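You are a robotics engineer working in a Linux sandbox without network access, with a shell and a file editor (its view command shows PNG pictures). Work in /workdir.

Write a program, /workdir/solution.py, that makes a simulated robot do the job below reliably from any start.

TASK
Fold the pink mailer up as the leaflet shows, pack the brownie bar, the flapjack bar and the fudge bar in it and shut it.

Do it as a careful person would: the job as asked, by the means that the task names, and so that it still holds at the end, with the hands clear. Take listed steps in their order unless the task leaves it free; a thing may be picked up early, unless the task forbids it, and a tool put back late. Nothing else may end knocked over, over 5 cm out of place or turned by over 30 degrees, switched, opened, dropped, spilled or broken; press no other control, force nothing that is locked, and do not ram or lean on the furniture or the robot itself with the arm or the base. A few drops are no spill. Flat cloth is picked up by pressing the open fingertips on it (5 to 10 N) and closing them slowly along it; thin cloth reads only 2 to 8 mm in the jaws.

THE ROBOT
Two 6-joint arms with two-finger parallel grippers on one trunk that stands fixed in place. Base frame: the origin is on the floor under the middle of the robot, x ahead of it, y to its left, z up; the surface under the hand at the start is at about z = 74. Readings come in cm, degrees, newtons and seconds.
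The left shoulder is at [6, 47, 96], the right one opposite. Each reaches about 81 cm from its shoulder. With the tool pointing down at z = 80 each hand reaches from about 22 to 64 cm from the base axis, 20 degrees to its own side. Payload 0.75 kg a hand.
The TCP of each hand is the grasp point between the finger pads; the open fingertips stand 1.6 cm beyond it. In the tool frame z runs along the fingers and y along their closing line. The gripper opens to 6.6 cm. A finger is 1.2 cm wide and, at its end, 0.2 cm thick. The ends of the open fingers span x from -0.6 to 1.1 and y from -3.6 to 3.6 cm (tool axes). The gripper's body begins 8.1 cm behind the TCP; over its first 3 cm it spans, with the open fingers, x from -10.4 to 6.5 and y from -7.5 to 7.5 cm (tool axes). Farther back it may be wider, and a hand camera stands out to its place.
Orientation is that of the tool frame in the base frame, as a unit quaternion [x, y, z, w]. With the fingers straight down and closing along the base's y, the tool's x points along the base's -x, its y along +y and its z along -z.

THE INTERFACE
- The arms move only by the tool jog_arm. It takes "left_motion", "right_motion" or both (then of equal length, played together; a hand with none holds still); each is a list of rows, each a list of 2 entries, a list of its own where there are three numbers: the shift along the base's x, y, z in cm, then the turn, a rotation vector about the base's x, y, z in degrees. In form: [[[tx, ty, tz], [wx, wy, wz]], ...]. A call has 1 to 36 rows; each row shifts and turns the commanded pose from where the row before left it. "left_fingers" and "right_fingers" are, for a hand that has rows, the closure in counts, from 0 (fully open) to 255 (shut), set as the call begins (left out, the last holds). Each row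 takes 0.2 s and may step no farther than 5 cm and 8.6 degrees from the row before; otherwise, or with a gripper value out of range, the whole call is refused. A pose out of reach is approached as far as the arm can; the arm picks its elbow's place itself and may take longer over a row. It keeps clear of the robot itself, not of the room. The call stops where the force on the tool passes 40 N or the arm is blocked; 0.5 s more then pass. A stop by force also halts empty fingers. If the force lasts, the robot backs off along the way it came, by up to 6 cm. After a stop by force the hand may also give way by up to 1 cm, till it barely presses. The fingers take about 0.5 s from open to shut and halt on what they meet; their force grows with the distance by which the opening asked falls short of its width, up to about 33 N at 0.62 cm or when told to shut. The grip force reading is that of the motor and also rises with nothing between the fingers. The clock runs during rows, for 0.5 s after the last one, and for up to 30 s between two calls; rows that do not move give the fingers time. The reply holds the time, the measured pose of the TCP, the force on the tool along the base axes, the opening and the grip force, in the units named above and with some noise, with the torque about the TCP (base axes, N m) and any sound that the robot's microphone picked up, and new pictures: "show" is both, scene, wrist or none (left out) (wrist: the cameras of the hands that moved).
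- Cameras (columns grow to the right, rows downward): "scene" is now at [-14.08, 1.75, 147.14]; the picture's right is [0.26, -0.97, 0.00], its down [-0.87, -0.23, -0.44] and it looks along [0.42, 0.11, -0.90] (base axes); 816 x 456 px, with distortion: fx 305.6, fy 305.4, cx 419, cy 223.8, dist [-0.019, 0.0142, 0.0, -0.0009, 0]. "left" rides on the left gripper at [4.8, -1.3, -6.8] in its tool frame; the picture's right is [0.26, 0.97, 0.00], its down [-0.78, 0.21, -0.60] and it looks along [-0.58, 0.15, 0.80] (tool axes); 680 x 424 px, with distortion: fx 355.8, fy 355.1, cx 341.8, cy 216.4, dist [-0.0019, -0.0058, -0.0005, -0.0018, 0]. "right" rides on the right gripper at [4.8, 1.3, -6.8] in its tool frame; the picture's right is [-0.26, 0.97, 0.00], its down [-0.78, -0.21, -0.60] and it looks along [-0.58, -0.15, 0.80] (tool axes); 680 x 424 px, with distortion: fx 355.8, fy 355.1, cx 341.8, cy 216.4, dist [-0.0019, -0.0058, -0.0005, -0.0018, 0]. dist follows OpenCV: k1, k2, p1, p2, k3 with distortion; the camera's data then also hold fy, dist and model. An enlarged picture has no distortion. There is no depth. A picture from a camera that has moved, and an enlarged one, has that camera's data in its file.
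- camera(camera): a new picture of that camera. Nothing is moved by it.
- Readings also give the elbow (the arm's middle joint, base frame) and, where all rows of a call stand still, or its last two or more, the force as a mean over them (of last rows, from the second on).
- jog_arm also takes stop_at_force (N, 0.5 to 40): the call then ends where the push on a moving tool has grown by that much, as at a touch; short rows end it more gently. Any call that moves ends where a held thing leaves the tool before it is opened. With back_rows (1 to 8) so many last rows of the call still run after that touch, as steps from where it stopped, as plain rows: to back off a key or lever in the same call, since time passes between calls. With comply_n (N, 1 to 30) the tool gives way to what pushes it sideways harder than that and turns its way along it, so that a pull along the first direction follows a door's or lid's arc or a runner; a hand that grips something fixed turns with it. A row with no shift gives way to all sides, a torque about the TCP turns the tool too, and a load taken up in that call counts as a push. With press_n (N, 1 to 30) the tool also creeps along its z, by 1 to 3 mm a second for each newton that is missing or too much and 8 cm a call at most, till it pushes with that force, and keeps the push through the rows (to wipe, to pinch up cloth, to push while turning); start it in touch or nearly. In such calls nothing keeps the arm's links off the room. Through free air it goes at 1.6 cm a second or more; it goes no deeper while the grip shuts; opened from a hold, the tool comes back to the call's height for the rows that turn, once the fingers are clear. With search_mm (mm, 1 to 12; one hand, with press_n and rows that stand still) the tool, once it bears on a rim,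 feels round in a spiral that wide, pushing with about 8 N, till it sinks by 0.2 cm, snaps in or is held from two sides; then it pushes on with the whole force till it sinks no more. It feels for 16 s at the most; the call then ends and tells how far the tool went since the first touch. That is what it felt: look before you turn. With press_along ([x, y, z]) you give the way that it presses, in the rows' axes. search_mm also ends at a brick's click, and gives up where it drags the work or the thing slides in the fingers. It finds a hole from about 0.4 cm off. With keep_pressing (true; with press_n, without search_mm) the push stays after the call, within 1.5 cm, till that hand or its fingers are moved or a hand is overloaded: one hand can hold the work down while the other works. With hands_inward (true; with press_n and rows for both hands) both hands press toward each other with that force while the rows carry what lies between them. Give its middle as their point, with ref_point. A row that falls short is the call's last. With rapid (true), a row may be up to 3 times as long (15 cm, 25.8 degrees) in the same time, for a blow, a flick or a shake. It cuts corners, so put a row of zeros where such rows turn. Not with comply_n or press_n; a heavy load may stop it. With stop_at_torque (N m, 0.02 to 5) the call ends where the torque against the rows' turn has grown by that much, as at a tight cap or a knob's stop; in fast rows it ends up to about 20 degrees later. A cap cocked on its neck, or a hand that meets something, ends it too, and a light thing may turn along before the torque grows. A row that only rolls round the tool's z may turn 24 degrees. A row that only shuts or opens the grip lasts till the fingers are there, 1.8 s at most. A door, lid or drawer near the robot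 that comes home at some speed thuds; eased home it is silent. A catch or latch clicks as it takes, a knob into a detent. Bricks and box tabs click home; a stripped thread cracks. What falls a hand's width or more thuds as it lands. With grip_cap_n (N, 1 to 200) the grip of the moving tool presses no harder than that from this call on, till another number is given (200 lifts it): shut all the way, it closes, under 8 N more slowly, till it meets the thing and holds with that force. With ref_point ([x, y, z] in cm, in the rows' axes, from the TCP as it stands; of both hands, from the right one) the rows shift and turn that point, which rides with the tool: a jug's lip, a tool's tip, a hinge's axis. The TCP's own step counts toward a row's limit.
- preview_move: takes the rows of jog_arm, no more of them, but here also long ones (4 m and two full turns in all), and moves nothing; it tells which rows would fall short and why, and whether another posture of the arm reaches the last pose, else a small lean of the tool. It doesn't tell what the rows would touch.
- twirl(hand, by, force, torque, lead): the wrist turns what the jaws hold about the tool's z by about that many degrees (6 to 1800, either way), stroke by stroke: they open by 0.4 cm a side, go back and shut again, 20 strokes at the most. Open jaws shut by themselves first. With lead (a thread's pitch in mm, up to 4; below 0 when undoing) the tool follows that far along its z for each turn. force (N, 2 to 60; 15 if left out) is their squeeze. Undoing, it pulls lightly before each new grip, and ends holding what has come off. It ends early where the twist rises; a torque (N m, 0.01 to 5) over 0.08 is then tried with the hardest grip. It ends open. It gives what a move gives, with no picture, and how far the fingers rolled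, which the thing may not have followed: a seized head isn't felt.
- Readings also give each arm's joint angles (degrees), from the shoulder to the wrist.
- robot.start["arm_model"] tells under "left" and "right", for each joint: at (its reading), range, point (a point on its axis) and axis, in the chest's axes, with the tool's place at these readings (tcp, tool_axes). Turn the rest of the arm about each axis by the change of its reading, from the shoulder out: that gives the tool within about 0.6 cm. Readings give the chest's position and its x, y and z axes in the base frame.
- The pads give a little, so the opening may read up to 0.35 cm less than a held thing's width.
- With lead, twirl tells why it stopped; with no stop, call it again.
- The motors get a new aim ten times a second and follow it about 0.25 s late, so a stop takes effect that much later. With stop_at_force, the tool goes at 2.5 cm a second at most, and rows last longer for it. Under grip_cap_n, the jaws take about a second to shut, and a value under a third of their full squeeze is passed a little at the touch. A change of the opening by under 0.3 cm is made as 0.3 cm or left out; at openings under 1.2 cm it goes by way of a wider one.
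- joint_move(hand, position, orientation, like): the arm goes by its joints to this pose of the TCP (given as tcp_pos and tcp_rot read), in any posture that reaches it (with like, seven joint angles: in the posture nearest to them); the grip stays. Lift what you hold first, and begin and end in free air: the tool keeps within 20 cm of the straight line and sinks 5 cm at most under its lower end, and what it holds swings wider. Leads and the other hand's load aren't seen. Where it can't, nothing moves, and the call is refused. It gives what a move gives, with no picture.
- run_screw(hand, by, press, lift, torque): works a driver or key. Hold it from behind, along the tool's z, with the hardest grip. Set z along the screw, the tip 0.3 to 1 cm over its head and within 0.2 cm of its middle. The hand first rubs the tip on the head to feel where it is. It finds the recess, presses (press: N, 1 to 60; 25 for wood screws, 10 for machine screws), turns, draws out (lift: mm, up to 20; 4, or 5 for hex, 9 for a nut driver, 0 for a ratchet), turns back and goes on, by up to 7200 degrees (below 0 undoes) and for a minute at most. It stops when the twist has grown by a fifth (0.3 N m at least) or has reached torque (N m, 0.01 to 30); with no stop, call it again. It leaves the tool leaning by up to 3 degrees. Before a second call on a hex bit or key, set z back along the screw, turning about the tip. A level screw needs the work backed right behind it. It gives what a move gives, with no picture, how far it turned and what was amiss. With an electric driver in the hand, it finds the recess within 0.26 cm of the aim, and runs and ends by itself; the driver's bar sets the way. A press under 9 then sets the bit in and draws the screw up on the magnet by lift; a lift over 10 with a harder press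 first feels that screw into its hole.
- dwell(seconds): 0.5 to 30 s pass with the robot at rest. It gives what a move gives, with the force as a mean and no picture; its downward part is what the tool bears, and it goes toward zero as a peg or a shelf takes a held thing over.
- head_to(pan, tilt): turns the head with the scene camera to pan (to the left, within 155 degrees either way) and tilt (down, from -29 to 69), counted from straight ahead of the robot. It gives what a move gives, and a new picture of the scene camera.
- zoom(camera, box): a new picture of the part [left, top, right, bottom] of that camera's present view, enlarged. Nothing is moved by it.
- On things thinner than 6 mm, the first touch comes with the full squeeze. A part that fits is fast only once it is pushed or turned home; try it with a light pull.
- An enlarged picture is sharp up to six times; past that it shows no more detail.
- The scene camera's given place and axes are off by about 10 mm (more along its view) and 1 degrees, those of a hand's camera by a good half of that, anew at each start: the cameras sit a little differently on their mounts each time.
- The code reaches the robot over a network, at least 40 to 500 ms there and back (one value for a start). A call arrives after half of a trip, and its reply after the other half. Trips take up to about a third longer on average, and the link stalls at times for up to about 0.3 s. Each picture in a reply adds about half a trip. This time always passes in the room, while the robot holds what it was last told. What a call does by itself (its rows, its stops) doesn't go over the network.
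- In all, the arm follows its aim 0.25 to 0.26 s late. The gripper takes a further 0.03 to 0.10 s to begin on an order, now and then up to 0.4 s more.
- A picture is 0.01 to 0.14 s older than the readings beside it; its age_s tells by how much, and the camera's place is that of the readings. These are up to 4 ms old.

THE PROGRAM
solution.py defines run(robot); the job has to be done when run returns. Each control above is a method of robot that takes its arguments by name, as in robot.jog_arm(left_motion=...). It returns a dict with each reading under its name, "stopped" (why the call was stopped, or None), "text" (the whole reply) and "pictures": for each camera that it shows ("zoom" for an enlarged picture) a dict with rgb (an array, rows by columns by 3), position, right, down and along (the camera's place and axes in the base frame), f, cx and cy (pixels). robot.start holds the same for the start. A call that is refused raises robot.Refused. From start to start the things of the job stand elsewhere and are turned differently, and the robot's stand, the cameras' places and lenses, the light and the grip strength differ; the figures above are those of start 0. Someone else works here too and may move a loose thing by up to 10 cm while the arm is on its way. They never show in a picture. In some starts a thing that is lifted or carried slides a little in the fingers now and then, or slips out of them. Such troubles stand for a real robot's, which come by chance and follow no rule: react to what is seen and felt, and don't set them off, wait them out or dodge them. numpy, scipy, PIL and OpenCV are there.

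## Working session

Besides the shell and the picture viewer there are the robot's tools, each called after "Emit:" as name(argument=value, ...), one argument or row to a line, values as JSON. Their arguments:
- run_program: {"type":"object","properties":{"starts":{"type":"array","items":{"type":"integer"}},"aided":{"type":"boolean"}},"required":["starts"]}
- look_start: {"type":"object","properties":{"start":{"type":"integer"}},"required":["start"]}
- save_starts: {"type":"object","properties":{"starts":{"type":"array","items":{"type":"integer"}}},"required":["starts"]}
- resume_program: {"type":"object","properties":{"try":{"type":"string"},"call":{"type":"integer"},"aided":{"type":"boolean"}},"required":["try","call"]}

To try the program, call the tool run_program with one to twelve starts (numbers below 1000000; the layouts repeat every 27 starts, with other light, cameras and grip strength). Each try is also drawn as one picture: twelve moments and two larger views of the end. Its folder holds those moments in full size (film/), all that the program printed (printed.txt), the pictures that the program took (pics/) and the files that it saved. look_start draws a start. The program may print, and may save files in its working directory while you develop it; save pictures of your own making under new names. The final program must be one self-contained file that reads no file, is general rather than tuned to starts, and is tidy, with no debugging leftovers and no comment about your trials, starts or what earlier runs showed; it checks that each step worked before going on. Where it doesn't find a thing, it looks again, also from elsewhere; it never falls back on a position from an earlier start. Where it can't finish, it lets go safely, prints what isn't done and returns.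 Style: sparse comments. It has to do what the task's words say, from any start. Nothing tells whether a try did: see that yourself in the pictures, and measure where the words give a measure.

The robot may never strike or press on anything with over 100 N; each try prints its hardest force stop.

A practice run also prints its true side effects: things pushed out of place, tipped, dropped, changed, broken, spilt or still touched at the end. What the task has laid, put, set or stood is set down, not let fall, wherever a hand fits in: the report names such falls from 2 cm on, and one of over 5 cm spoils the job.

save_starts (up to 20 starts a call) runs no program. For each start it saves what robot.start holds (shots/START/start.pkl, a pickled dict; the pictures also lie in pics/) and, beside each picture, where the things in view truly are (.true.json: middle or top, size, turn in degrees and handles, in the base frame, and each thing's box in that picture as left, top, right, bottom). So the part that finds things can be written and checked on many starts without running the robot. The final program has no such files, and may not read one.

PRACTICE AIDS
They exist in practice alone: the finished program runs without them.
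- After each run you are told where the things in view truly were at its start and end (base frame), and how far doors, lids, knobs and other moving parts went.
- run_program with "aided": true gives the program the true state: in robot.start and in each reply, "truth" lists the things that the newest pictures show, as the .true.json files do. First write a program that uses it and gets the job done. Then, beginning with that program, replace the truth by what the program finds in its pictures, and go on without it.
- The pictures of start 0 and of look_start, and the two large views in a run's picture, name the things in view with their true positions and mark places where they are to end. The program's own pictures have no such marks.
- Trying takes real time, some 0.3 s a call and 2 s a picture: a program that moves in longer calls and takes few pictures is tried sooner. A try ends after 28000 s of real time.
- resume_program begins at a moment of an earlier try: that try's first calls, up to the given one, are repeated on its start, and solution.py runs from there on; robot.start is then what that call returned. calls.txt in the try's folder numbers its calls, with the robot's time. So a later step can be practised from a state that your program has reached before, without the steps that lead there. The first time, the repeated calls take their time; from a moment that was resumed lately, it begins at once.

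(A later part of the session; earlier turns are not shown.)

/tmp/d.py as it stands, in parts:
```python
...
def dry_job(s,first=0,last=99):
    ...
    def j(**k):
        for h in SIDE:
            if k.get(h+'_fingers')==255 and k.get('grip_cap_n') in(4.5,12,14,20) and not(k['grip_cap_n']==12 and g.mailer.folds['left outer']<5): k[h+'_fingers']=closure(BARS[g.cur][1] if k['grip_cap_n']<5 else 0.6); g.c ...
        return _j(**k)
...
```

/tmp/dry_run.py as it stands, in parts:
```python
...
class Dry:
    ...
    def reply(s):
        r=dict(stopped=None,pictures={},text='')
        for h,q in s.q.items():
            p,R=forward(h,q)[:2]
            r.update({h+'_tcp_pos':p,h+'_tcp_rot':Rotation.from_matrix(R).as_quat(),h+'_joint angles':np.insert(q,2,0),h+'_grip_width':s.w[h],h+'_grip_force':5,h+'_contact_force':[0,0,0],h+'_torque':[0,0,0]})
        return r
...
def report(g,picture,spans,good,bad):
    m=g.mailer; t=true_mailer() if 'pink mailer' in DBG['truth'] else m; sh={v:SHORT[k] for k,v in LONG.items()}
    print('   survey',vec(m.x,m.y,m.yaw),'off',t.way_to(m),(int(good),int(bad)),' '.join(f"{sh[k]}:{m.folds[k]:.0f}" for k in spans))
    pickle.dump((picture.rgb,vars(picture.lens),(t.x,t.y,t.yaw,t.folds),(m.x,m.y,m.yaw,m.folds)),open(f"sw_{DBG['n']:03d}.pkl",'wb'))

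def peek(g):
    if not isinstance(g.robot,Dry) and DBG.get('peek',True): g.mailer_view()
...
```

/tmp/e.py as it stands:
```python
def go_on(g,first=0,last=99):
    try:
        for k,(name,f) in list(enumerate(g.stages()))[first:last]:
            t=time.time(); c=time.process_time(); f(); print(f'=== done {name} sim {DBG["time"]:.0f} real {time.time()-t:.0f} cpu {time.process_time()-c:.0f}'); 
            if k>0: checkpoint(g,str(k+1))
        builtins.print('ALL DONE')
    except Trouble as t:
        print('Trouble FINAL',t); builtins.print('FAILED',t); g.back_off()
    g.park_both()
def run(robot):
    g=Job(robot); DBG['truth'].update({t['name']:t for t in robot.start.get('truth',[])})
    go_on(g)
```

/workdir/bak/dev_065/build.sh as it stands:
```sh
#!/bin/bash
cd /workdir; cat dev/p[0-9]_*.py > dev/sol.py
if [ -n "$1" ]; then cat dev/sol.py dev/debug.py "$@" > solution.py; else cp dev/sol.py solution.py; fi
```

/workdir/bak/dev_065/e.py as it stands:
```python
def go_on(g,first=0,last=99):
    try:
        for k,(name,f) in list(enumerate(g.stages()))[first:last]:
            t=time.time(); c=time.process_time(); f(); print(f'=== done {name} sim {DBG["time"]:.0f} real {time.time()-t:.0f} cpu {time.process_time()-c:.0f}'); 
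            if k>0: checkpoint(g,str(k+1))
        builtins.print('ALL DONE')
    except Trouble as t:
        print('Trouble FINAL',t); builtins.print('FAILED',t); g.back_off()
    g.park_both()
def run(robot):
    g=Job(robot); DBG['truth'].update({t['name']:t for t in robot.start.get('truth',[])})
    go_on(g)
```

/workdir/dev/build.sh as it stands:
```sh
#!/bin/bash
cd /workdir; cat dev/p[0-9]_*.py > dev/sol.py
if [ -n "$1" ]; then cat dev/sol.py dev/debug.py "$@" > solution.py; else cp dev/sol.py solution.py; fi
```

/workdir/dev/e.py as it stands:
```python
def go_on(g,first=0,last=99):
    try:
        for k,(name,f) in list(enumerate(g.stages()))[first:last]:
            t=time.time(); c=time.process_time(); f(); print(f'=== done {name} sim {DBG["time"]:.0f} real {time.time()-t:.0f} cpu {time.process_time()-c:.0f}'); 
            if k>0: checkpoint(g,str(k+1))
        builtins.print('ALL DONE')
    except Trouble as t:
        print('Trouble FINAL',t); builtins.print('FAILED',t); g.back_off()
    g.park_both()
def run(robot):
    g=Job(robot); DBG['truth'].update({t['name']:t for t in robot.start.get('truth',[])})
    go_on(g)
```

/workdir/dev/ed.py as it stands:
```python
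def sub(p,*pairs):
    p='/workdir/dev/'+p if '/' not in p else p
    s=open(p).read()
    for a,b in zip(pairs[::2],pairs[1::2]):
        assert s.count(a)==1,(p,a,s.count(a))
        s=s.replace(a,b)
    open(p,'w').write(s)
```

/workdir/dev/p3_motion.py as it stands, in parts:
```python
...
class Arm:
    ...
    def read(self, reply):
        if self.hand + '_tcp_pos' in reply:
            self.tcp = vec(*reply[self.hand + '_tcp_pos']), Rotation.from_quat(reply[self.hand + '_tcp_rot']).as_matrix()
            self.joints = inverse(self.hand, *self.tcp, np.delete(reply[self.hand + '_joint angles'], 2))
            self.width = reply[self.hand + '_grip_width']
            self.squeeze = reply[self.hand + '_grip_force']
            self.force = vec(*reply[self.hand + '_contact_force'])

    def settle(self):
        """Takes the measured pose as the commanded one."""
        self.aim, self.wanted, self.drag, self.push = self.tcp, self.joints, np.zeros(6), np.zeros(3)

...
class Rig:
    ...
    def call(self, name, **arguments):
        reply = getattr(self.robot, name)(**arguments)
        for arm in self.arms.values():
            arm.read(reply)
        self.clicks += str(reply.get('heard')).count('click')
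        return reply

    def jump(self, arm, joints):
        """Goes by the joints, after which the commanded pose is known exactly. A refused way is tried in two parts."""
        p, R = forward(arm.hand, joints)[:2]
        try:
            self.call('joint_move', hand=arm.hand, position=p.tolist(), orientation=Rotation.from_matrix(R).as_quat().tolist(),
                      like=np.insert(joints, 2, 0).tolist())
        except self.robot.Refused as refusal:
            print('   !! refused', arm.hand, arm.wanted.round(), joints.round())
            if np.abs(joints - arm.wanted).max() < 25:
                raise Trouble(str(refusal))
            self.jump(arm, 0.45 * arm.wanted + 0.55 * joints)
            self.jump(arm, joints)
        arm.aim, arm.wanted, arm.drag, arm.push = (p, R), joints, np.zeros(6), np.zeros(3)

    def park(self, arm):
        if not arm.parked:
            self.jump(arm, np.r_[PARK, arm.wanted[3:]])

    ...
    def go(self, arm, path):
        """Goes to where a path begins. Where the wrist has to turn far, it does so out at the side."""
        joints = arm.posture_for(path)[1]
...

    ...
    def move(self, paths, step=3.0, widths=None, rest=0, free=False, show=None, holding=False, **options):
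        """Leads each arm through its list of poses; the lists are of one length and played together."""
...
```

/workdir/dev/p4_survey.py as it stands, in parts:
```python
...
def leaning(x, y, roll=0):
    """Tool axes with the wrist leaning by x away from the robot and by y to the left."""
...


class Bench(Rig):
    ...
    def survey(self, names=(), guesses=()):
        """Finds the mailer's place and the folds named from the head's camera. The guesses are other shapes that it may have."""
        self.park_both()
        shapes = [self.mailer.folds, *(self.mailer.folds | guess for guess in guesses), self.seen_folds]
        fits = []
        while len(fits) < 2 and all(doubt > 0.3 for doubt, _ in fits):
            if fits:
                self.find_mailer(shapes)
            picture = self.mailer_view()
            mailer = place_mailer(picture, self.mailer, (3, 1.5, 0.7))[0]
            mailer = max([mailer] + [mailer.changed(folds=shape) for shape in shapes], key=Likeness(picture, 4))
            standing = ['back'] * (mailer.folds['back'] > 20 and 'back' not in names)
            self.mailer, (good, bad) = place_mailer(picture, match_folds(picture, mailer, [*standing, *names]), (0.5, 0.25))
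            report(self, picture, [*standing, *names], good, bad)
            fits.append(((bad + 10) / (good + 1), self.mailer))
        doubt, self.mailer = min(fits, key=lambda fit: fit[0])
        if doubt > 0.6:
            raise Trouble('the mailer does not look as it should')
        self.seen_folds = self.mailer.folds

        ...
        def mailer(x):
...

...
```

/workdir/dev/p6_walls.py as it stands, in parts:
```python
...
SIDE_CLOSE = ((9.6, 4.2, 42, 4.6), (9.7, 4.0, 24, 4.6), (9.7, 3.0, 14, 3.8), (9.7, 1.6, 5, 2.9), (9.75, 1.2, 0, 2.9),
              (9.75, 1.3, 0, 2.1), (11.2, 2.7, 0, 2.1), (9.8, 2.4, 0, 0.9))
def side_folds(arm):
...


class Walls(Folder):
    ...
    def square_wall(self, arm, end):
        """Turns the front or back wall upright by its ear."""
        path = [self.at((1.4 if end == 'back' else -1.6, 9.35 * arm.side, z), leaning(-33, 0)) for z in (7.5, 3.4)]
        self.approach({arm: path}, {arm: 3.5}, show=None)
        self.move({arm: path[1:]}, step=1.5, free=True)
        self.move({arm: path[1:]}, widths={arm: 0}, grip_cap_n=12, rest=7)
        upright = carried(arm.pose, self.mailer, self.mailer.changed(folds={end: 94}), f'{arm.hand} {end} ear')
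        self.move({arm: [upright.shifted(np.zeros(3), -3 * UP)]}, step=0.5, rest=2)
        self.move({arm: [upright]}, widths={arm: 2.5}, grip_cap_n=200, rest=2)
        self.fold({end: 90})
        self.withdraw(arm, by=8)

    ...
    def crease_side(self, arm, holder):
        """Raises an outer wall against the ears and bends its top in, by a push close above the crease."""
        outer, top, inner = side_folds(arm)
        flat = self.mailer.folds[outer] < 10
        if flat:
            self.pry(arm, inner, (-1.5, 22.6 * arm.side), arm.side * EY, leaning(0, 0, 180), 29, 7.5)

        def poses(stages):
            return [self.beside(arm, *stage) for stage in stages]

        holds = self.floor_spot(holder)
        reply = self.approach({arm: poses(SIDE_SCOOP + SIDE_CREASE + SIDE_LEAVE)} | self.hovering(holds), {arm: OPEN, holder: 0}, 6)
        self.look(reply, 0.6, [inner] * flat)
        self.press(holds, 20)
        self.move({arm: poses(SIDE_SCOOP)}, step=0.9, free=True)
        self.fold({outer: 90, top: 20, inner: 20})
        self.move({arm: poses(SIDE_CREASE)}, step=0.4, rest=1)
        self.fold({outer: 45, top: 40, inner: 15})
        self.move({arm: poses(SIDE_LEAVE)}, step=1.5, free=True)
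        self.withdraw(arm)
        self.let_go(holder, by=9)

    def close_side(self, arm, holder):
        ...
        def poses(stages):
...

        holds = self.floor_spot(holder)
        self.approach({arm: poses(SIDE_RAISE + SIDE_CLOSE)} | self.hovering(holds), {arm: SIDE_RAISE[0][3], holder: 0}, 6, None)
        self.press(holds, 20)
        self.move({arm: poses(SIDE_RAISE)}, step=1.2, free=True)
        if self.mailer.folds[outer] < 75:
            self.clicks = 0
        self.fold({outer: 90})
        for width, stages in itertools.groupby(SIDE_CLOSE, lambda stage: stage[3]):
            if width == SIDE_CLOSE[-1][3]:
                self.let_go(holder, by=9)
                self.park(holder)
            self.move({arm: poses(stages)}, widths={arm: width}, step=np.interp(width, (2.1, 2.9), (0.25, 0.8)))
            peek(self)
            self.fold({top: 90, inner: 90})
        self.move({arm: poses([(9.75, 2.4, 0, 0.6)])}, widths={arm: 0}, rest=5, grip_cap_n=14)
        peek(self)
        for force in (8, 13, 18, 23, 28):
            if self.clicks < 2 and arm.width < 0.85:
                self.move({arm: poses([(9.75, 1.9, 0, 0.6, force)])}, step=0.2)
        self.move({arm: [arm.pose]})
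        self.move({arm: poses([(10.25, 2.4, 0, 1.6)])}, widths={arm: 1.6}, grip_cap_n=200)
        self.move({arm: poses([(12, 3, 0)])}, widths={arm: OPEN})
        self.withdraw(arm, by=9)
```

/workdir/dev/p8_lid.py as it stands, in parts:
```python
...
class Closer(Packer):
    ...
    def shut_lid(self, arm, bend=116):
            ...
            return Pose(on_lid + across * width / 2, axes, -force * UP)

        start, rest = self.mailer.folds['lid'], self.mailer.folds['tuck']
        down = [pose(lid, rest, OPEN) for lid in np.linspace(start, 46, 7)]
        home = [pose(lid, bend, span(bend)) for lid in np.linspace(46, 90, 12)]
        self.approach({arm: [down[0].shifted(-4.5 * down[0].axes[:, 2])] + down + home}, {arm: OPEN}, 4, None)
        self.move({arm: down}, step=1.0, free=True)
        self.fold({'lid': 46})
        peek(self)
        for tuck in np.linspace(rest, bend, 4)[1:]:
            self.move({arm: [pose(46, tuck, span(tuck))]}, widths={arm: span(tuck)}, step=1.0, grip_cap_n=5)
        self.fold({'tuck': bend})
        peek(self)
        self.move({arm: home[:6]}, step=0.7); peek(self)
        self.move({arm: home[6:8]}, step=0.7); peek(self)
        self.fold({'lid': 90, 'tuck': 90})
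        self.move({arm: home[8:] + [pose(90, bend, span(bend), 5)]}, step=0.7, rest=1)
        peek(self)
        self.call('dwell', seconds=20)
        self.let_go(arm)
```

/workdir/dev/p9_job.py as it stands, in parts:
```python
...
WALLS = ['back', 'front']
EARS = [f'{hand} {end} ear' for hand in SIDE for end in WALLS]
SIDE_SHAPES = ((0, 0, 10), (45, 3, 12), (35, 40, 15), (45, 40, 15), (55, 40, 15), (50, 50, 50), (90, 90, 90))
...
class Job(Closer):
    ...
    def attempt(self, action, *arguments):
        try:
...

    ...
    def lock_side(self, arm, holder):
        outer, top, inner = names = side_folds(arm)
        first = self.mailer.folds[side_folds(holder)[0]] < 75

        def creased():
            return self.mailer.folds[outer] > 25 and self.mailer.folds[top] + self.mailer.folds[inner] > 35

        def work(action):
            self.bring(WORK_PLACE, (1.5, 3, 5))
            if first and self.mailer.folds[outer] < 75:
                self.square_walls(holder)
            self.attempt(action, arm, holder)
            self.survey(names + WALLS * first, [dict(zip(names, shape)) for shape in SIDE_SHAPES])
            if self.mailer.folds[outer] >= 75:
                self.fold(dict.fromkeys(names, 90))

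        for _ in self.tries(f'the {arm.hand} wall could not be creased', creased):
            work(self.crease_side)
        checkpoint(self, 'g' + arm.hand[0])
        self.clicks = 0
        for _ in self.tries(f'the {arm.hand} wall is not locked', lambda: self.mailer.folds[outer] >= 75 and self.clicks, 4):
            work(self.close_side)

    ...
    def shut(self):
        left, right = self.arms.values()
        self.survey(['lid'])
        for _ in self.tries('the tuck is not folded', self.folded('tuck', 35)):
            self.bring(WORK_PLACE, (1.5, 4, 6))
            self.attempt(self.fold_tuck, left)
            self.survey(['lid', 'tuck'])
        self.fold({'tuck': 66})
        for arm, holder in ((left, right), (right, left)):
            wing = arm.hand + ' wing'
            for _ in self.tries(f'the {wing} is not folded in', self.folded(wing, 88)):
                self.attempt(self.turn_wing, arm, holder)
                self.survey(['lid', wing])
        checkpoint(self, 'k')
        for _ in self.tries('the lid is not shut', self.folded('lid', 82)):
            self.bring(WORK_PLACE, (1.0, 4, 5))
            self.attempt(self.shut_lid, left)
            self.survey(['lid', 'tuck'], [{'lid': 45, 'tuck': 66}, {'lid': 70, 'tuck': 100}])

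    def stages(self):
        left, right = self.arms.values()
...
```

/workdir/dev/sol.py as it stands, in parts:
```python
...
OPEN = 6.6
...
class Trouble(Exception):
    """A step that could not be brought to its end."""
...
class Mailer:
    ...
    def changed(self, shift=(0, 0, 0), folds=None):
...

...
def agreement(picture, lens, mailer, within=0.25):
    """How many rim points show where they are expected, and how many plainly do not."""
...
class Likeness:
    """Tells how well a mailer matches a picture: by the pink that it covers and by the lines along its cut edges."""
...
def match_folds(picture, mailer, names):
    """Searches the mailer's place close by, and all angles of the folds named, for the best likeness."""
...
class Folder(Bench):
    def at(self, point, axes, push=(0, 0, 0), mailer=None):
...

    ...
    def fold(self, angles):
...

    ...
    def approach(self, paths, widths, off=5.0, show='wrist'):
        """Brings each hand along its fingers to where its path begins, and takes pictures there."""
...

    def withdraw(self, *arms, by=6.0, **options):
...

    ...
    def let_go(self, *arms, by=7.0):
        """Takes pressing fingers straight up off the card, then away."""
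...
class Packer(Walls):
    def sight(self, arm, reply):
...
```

```bash
cd /workdir; cat > /tmp/s1.py <<'E'
from ed import sub
sub('p6_walls.py',
"flat = self.mailer.folds[outer] < 10","flat = self.mailer.folds[outer] + self.mailer.folds[top] < 15",
"[inner] * flat)","[inner] if flat else [])",
"""            if width == SIDE_CLOSE[-1][3]:
                self.let_go(holder, by=9)
                self.park(holder)
""","",
"""        peek(self)
        for force in (8, 13, 18, 23, 28):
            if self.clicks < 2 and arm.width < 0.85:
""","""        peek(self)
        if arm.width > 0.85:
            self.move({arm: poses([(10, 3.4, 0, 0.6), (9.75, 2.4, 0, 0.6)])}, widths={arm: 0}, step=0.25, grip_cap_n=26)
            peek(self)
        for force in (8, 13, 18, 23, 28):
            if self.clicks < 2 and 0.3 < arm.width < 0.85:
""",
"""        self.move({arm: poses([(12, 3, 0)])}, widths={arm: OPEN})
        self.withdraw(arm, by=9)
""","""        self.move({arm: poses([(12, 3, 0)])}, widths={arm: OPEN})
        self.withdraw(arm, by=9)
        self.let_go(holder, by=9)
""",
'''        """Turns the front or back wall upright by its ear."""''','''        """Turns the front or back wall upright by its ear, which comes into line as well."""''',
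"self.approach({arm: path}, {arm: 3.5}, show=None)","self.approach({arm: path}, {arm: 4.4}, show=None)",
"self.fold({end: 90})\n        self.withdraw(arm, by=8)","self.fold({end: 90, f'{arm.hand} {end} ear': 90})\n        self.withdraw(arm, by=8)",
)
sub('p3_motion.py',
"""            self.call('joint_move', hand=arm.hand, position=p.tolist(), orientation=Rotation.from_matrix(R).as_quat().tolist(),
                      like=np.insert(joints, 2, 0).tolist())
""","""            reply = self.call('joint_move', hand=arm.hand, position=p.tolist(), orientation=Rotation.from_matrix(R).as_quat().tolist(),
                              like=np.insert(joints, 2, 0).tolist())
""",
"""            self.jump(arm, joints)
        arm.aim, arm.wanted""","""            return self.jump(arm, joints)
        if reply['stopped']:
            for each in self.arms.values():
                if each is arm or not each.parked:
                    each.settle()
            raise Trouble(reply['stopped'])
        arm.aim, arm.wanted""")
sub('p4_survey.py',
"standing = ['back'] * (mailer.folds['back'] > 20 and 'back' not in names)","standing = ['back'] if mailer.folds['back'] > 20 and 'back' not in names else []")
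sub('p9_job.py',
"""        first = self.mailer.folds[side_folds(holder)[0]] < 75
""","""        first = self.mailer.folds[side_folds(holder)[0]] < 75
        loose = WALLS + [ear for ear in EARS if ear.startswith(holder.hand)] if first else []
""",
"""            self.attempt(action, arm, holder)
            self.survey(names + WALLS * first, [dict(zip(names, shape)) for shape in SIDE_SHAPES])
            if self.mailer.folds[outer] >= 75:
                self.fold(dict.fromkeys(names, 90))
""","""            for end in WALLS:
                if self.mailer.folds[f'{arm.hand} {end} ear'] < 82 and self.mailer.folds[outer] < 30:
                    self.attempt(self.square_wall, arm, end)
            self.attempt(action, arm, holder)
            self.survey(names + loose, [dict(zip(names, shape)) for shape in SIDE_SHAPES])
            if self.mailer.folds[outer] >= 75:
                self.fold(dict.fromkeys(names, 90) | {f'{arm.hand} {end} ear': 90 for end in WALLS})
                self.seen_folds = self.mailer.folds
            elif not creased():
                self.survey([f'{arm.hand} {end} ear' for end in WALLS])
""",
"""            self.survey(['lid', 'tuck'], [{'lid': 45, 'tuck': 66}, {'lid': 70, 'tuck': 100}])
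""","""            self.survey(['lid', 'tuck'], [{'lid': 45, 'tuck': 66}, {'lid': 70, 'tuck': 100}])
            self.inspect_lid(left)
""")
s=open('/workdir/dev/p8_lid.py').read()
s+='''
    def inspect_lid(self, arm):
        """Finds the lid's angle from the side: from the head, a shut lid and a half open one have the same outline."""
        path = [self.at((-2, 20 * arm.side, z), leaning(0, 15 * arm.side, -90 * arm.side)) for z in (22, 21)]
        self.go(arm, path)
        picture = self.sight(arm, self.move({arm: path}, widths={arm: OPEN}, rest=1, show='wrist'))
        shapes = [self.mailer.changed(folds={'lid': lid, 'tuck': tuck}) for lid in range(0, 91, 10) for tuck in (66, 90)]
        self.mailer = match_folds(picture, max(shapes, key=Likeness(picture, 4)), ['lid', 'tuck'])
        report(self, picture, ['lid', 'tuck'], *agreement(picture, picture.lens, self.mailer))
'''
open('/workdir/dev/p8_lid.py','w').write(s)
E
dev/py /tmp/s1.py; sed -i 's/in(4.5,12,14,20)/in(4.5,12,14,20,26)/' dev/d.py; cp dev/d.py /tmp/d.py; cp dev/e.py /tmp/e.py; grep -n "\] \* \|) \* (" dev/p[4-9]*.py | cut -c1-170; cat dev/dry.sh; dev/dry.sh "$(cat /tmp/d.py)
Closer.inspect_lid.__globals__['match_folds']=lambda p,m,n:m.changed(folds={'lid':90}); Likeness=lambda *a:(lambda m:0); report=lambda *a:None; agreement=lambda *a:(0,0)
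class _P: lens=None
Packer.sight=lambda *a:_P
_dj=dry
def dry(c,m):
    g=_dj(c,m); c2=type('J',(Job,),{'sight':property(lambda s:(lambda *a:_P),lambda s,v:None)}); g.__class__=c2; return g
dry_job(26)" 2>&1 | tail -50 | cut -c1-170
```

```text
dev/p4_survey.py:112:        spread = np.r_[ARM_SPREAD, ARM_SPREAD, [2.5, 2.5, 3] * len(lays)]
dev/p4_survey.py:113:        x = np.r_[arms[0].calibrated, arms[1].calibrated, [0, 0, 0] * len(lays)]
dev/p4_survey.py:140:        spread = np.r_[np.tile(DRIFT_SPREAD, len(arms)), moved, moved, 3 * moved, [15] * len(folds)]
dev/p5_fold.py:34:        return self.at(point - axes[:, 1] * np.sign(axes[:, 1] @ which) * (width + FINGER) / 2, axes, push)
dev/p5_fold.py:48:        away = vec(-3, 0, 1) * (self.mailer.folds['back'] > 60 and x > -4 and z > 4) + vec(2, 0, 6) * (back.at[0] < 30 and z < 12)
dev/p5_fold.py:148:            return Pose(finger - square[:, 2] * (width + FINGER) / 2, square @ axes)
#!/bin/bash
# dev/dry.sh 'python code using dry(...)': runs solution.py's classes offline
cd /workdir; dev/build.sh /tmp/e.py; (cat solution.py; echo; echo "checkpoint=lambda g,n:builtins.print('==',n)"; echo "$1") > /tmp/dry_run.py; cd /tmp; python3 /tmp/dry_run.py
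== 2
== b
26    near r rows let_go<raise_back<attempt B54 d405/r.wing=0.1
26    near l rows raise_back<attempt<stand_walls B54 rail/l.wing=0.0 d405/l.wing=0.0 body/l.wing=0.2 rail/lid=0.3 rail/tuck=0.3
== c
== 3
26    near r rows hem<turn_ear<attempt B90 d405/r.wing=0.5
26    near r rows withdraw<hem<turn_ear B90 d405/r.wing=0.5
== 4
26    near l rows pry<crease_side<attempt B90 rail/l.front ear=0.3
26    near l rows pry<crease_side<attempt B90 rail/l.front ear=0.3
26    near l rows crease_side<attempt<work B90 d405/l.wing=0.2
== gl
26    near l rows close_side<attempt<work B90 d405/l.wing=0.3
26    near l rows close_side<attempt<work B90 rail/other=-0.4
26    near l rows close_side<attempt<work B90 rail/other=-0.2
26    near l rows close_side<attempt<work B90 rail/other=0.3
26    near l rows withdraw<close_side<attempt B90 rail/other=0.3
== 5
26    near r rows pry<crease_side<attempt B90 rail/r.front ear=0.3
26    near r rows pry<crease_side<attempt B90 rail/r.front ear=0.3
26    near r rows crease_side<attempt<work B90 d405/r.wing=0.4
== gr
26    near r rows close_side<attempt<work B90 d405/r.wing=0.5
26    near r rows close_side<attempt<work B90 rail/other=-0.4
26    near r rows close_side<attempt<work B90 rail/other=-0.2
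26    near r rows close_side<attempt<work B90 rail/other=0.3
26    near r rows withdraw<close_side<attempt B90 rail/other=0.3
== 6
== 7
== 8
== 9
== k
26    near l rows shut_lid<attempt<shut B90 rail/tuck=0.0
== 10
ALL DONE
```

```bash
cd /workdir; dev/build.sh /tmp/e.py; python3 -c "import ast;ast.parse(open('solution.py').read())"; rm -rf bak/dev_066; cp -r dev bak/dev_066
```

```text
(no output)
```

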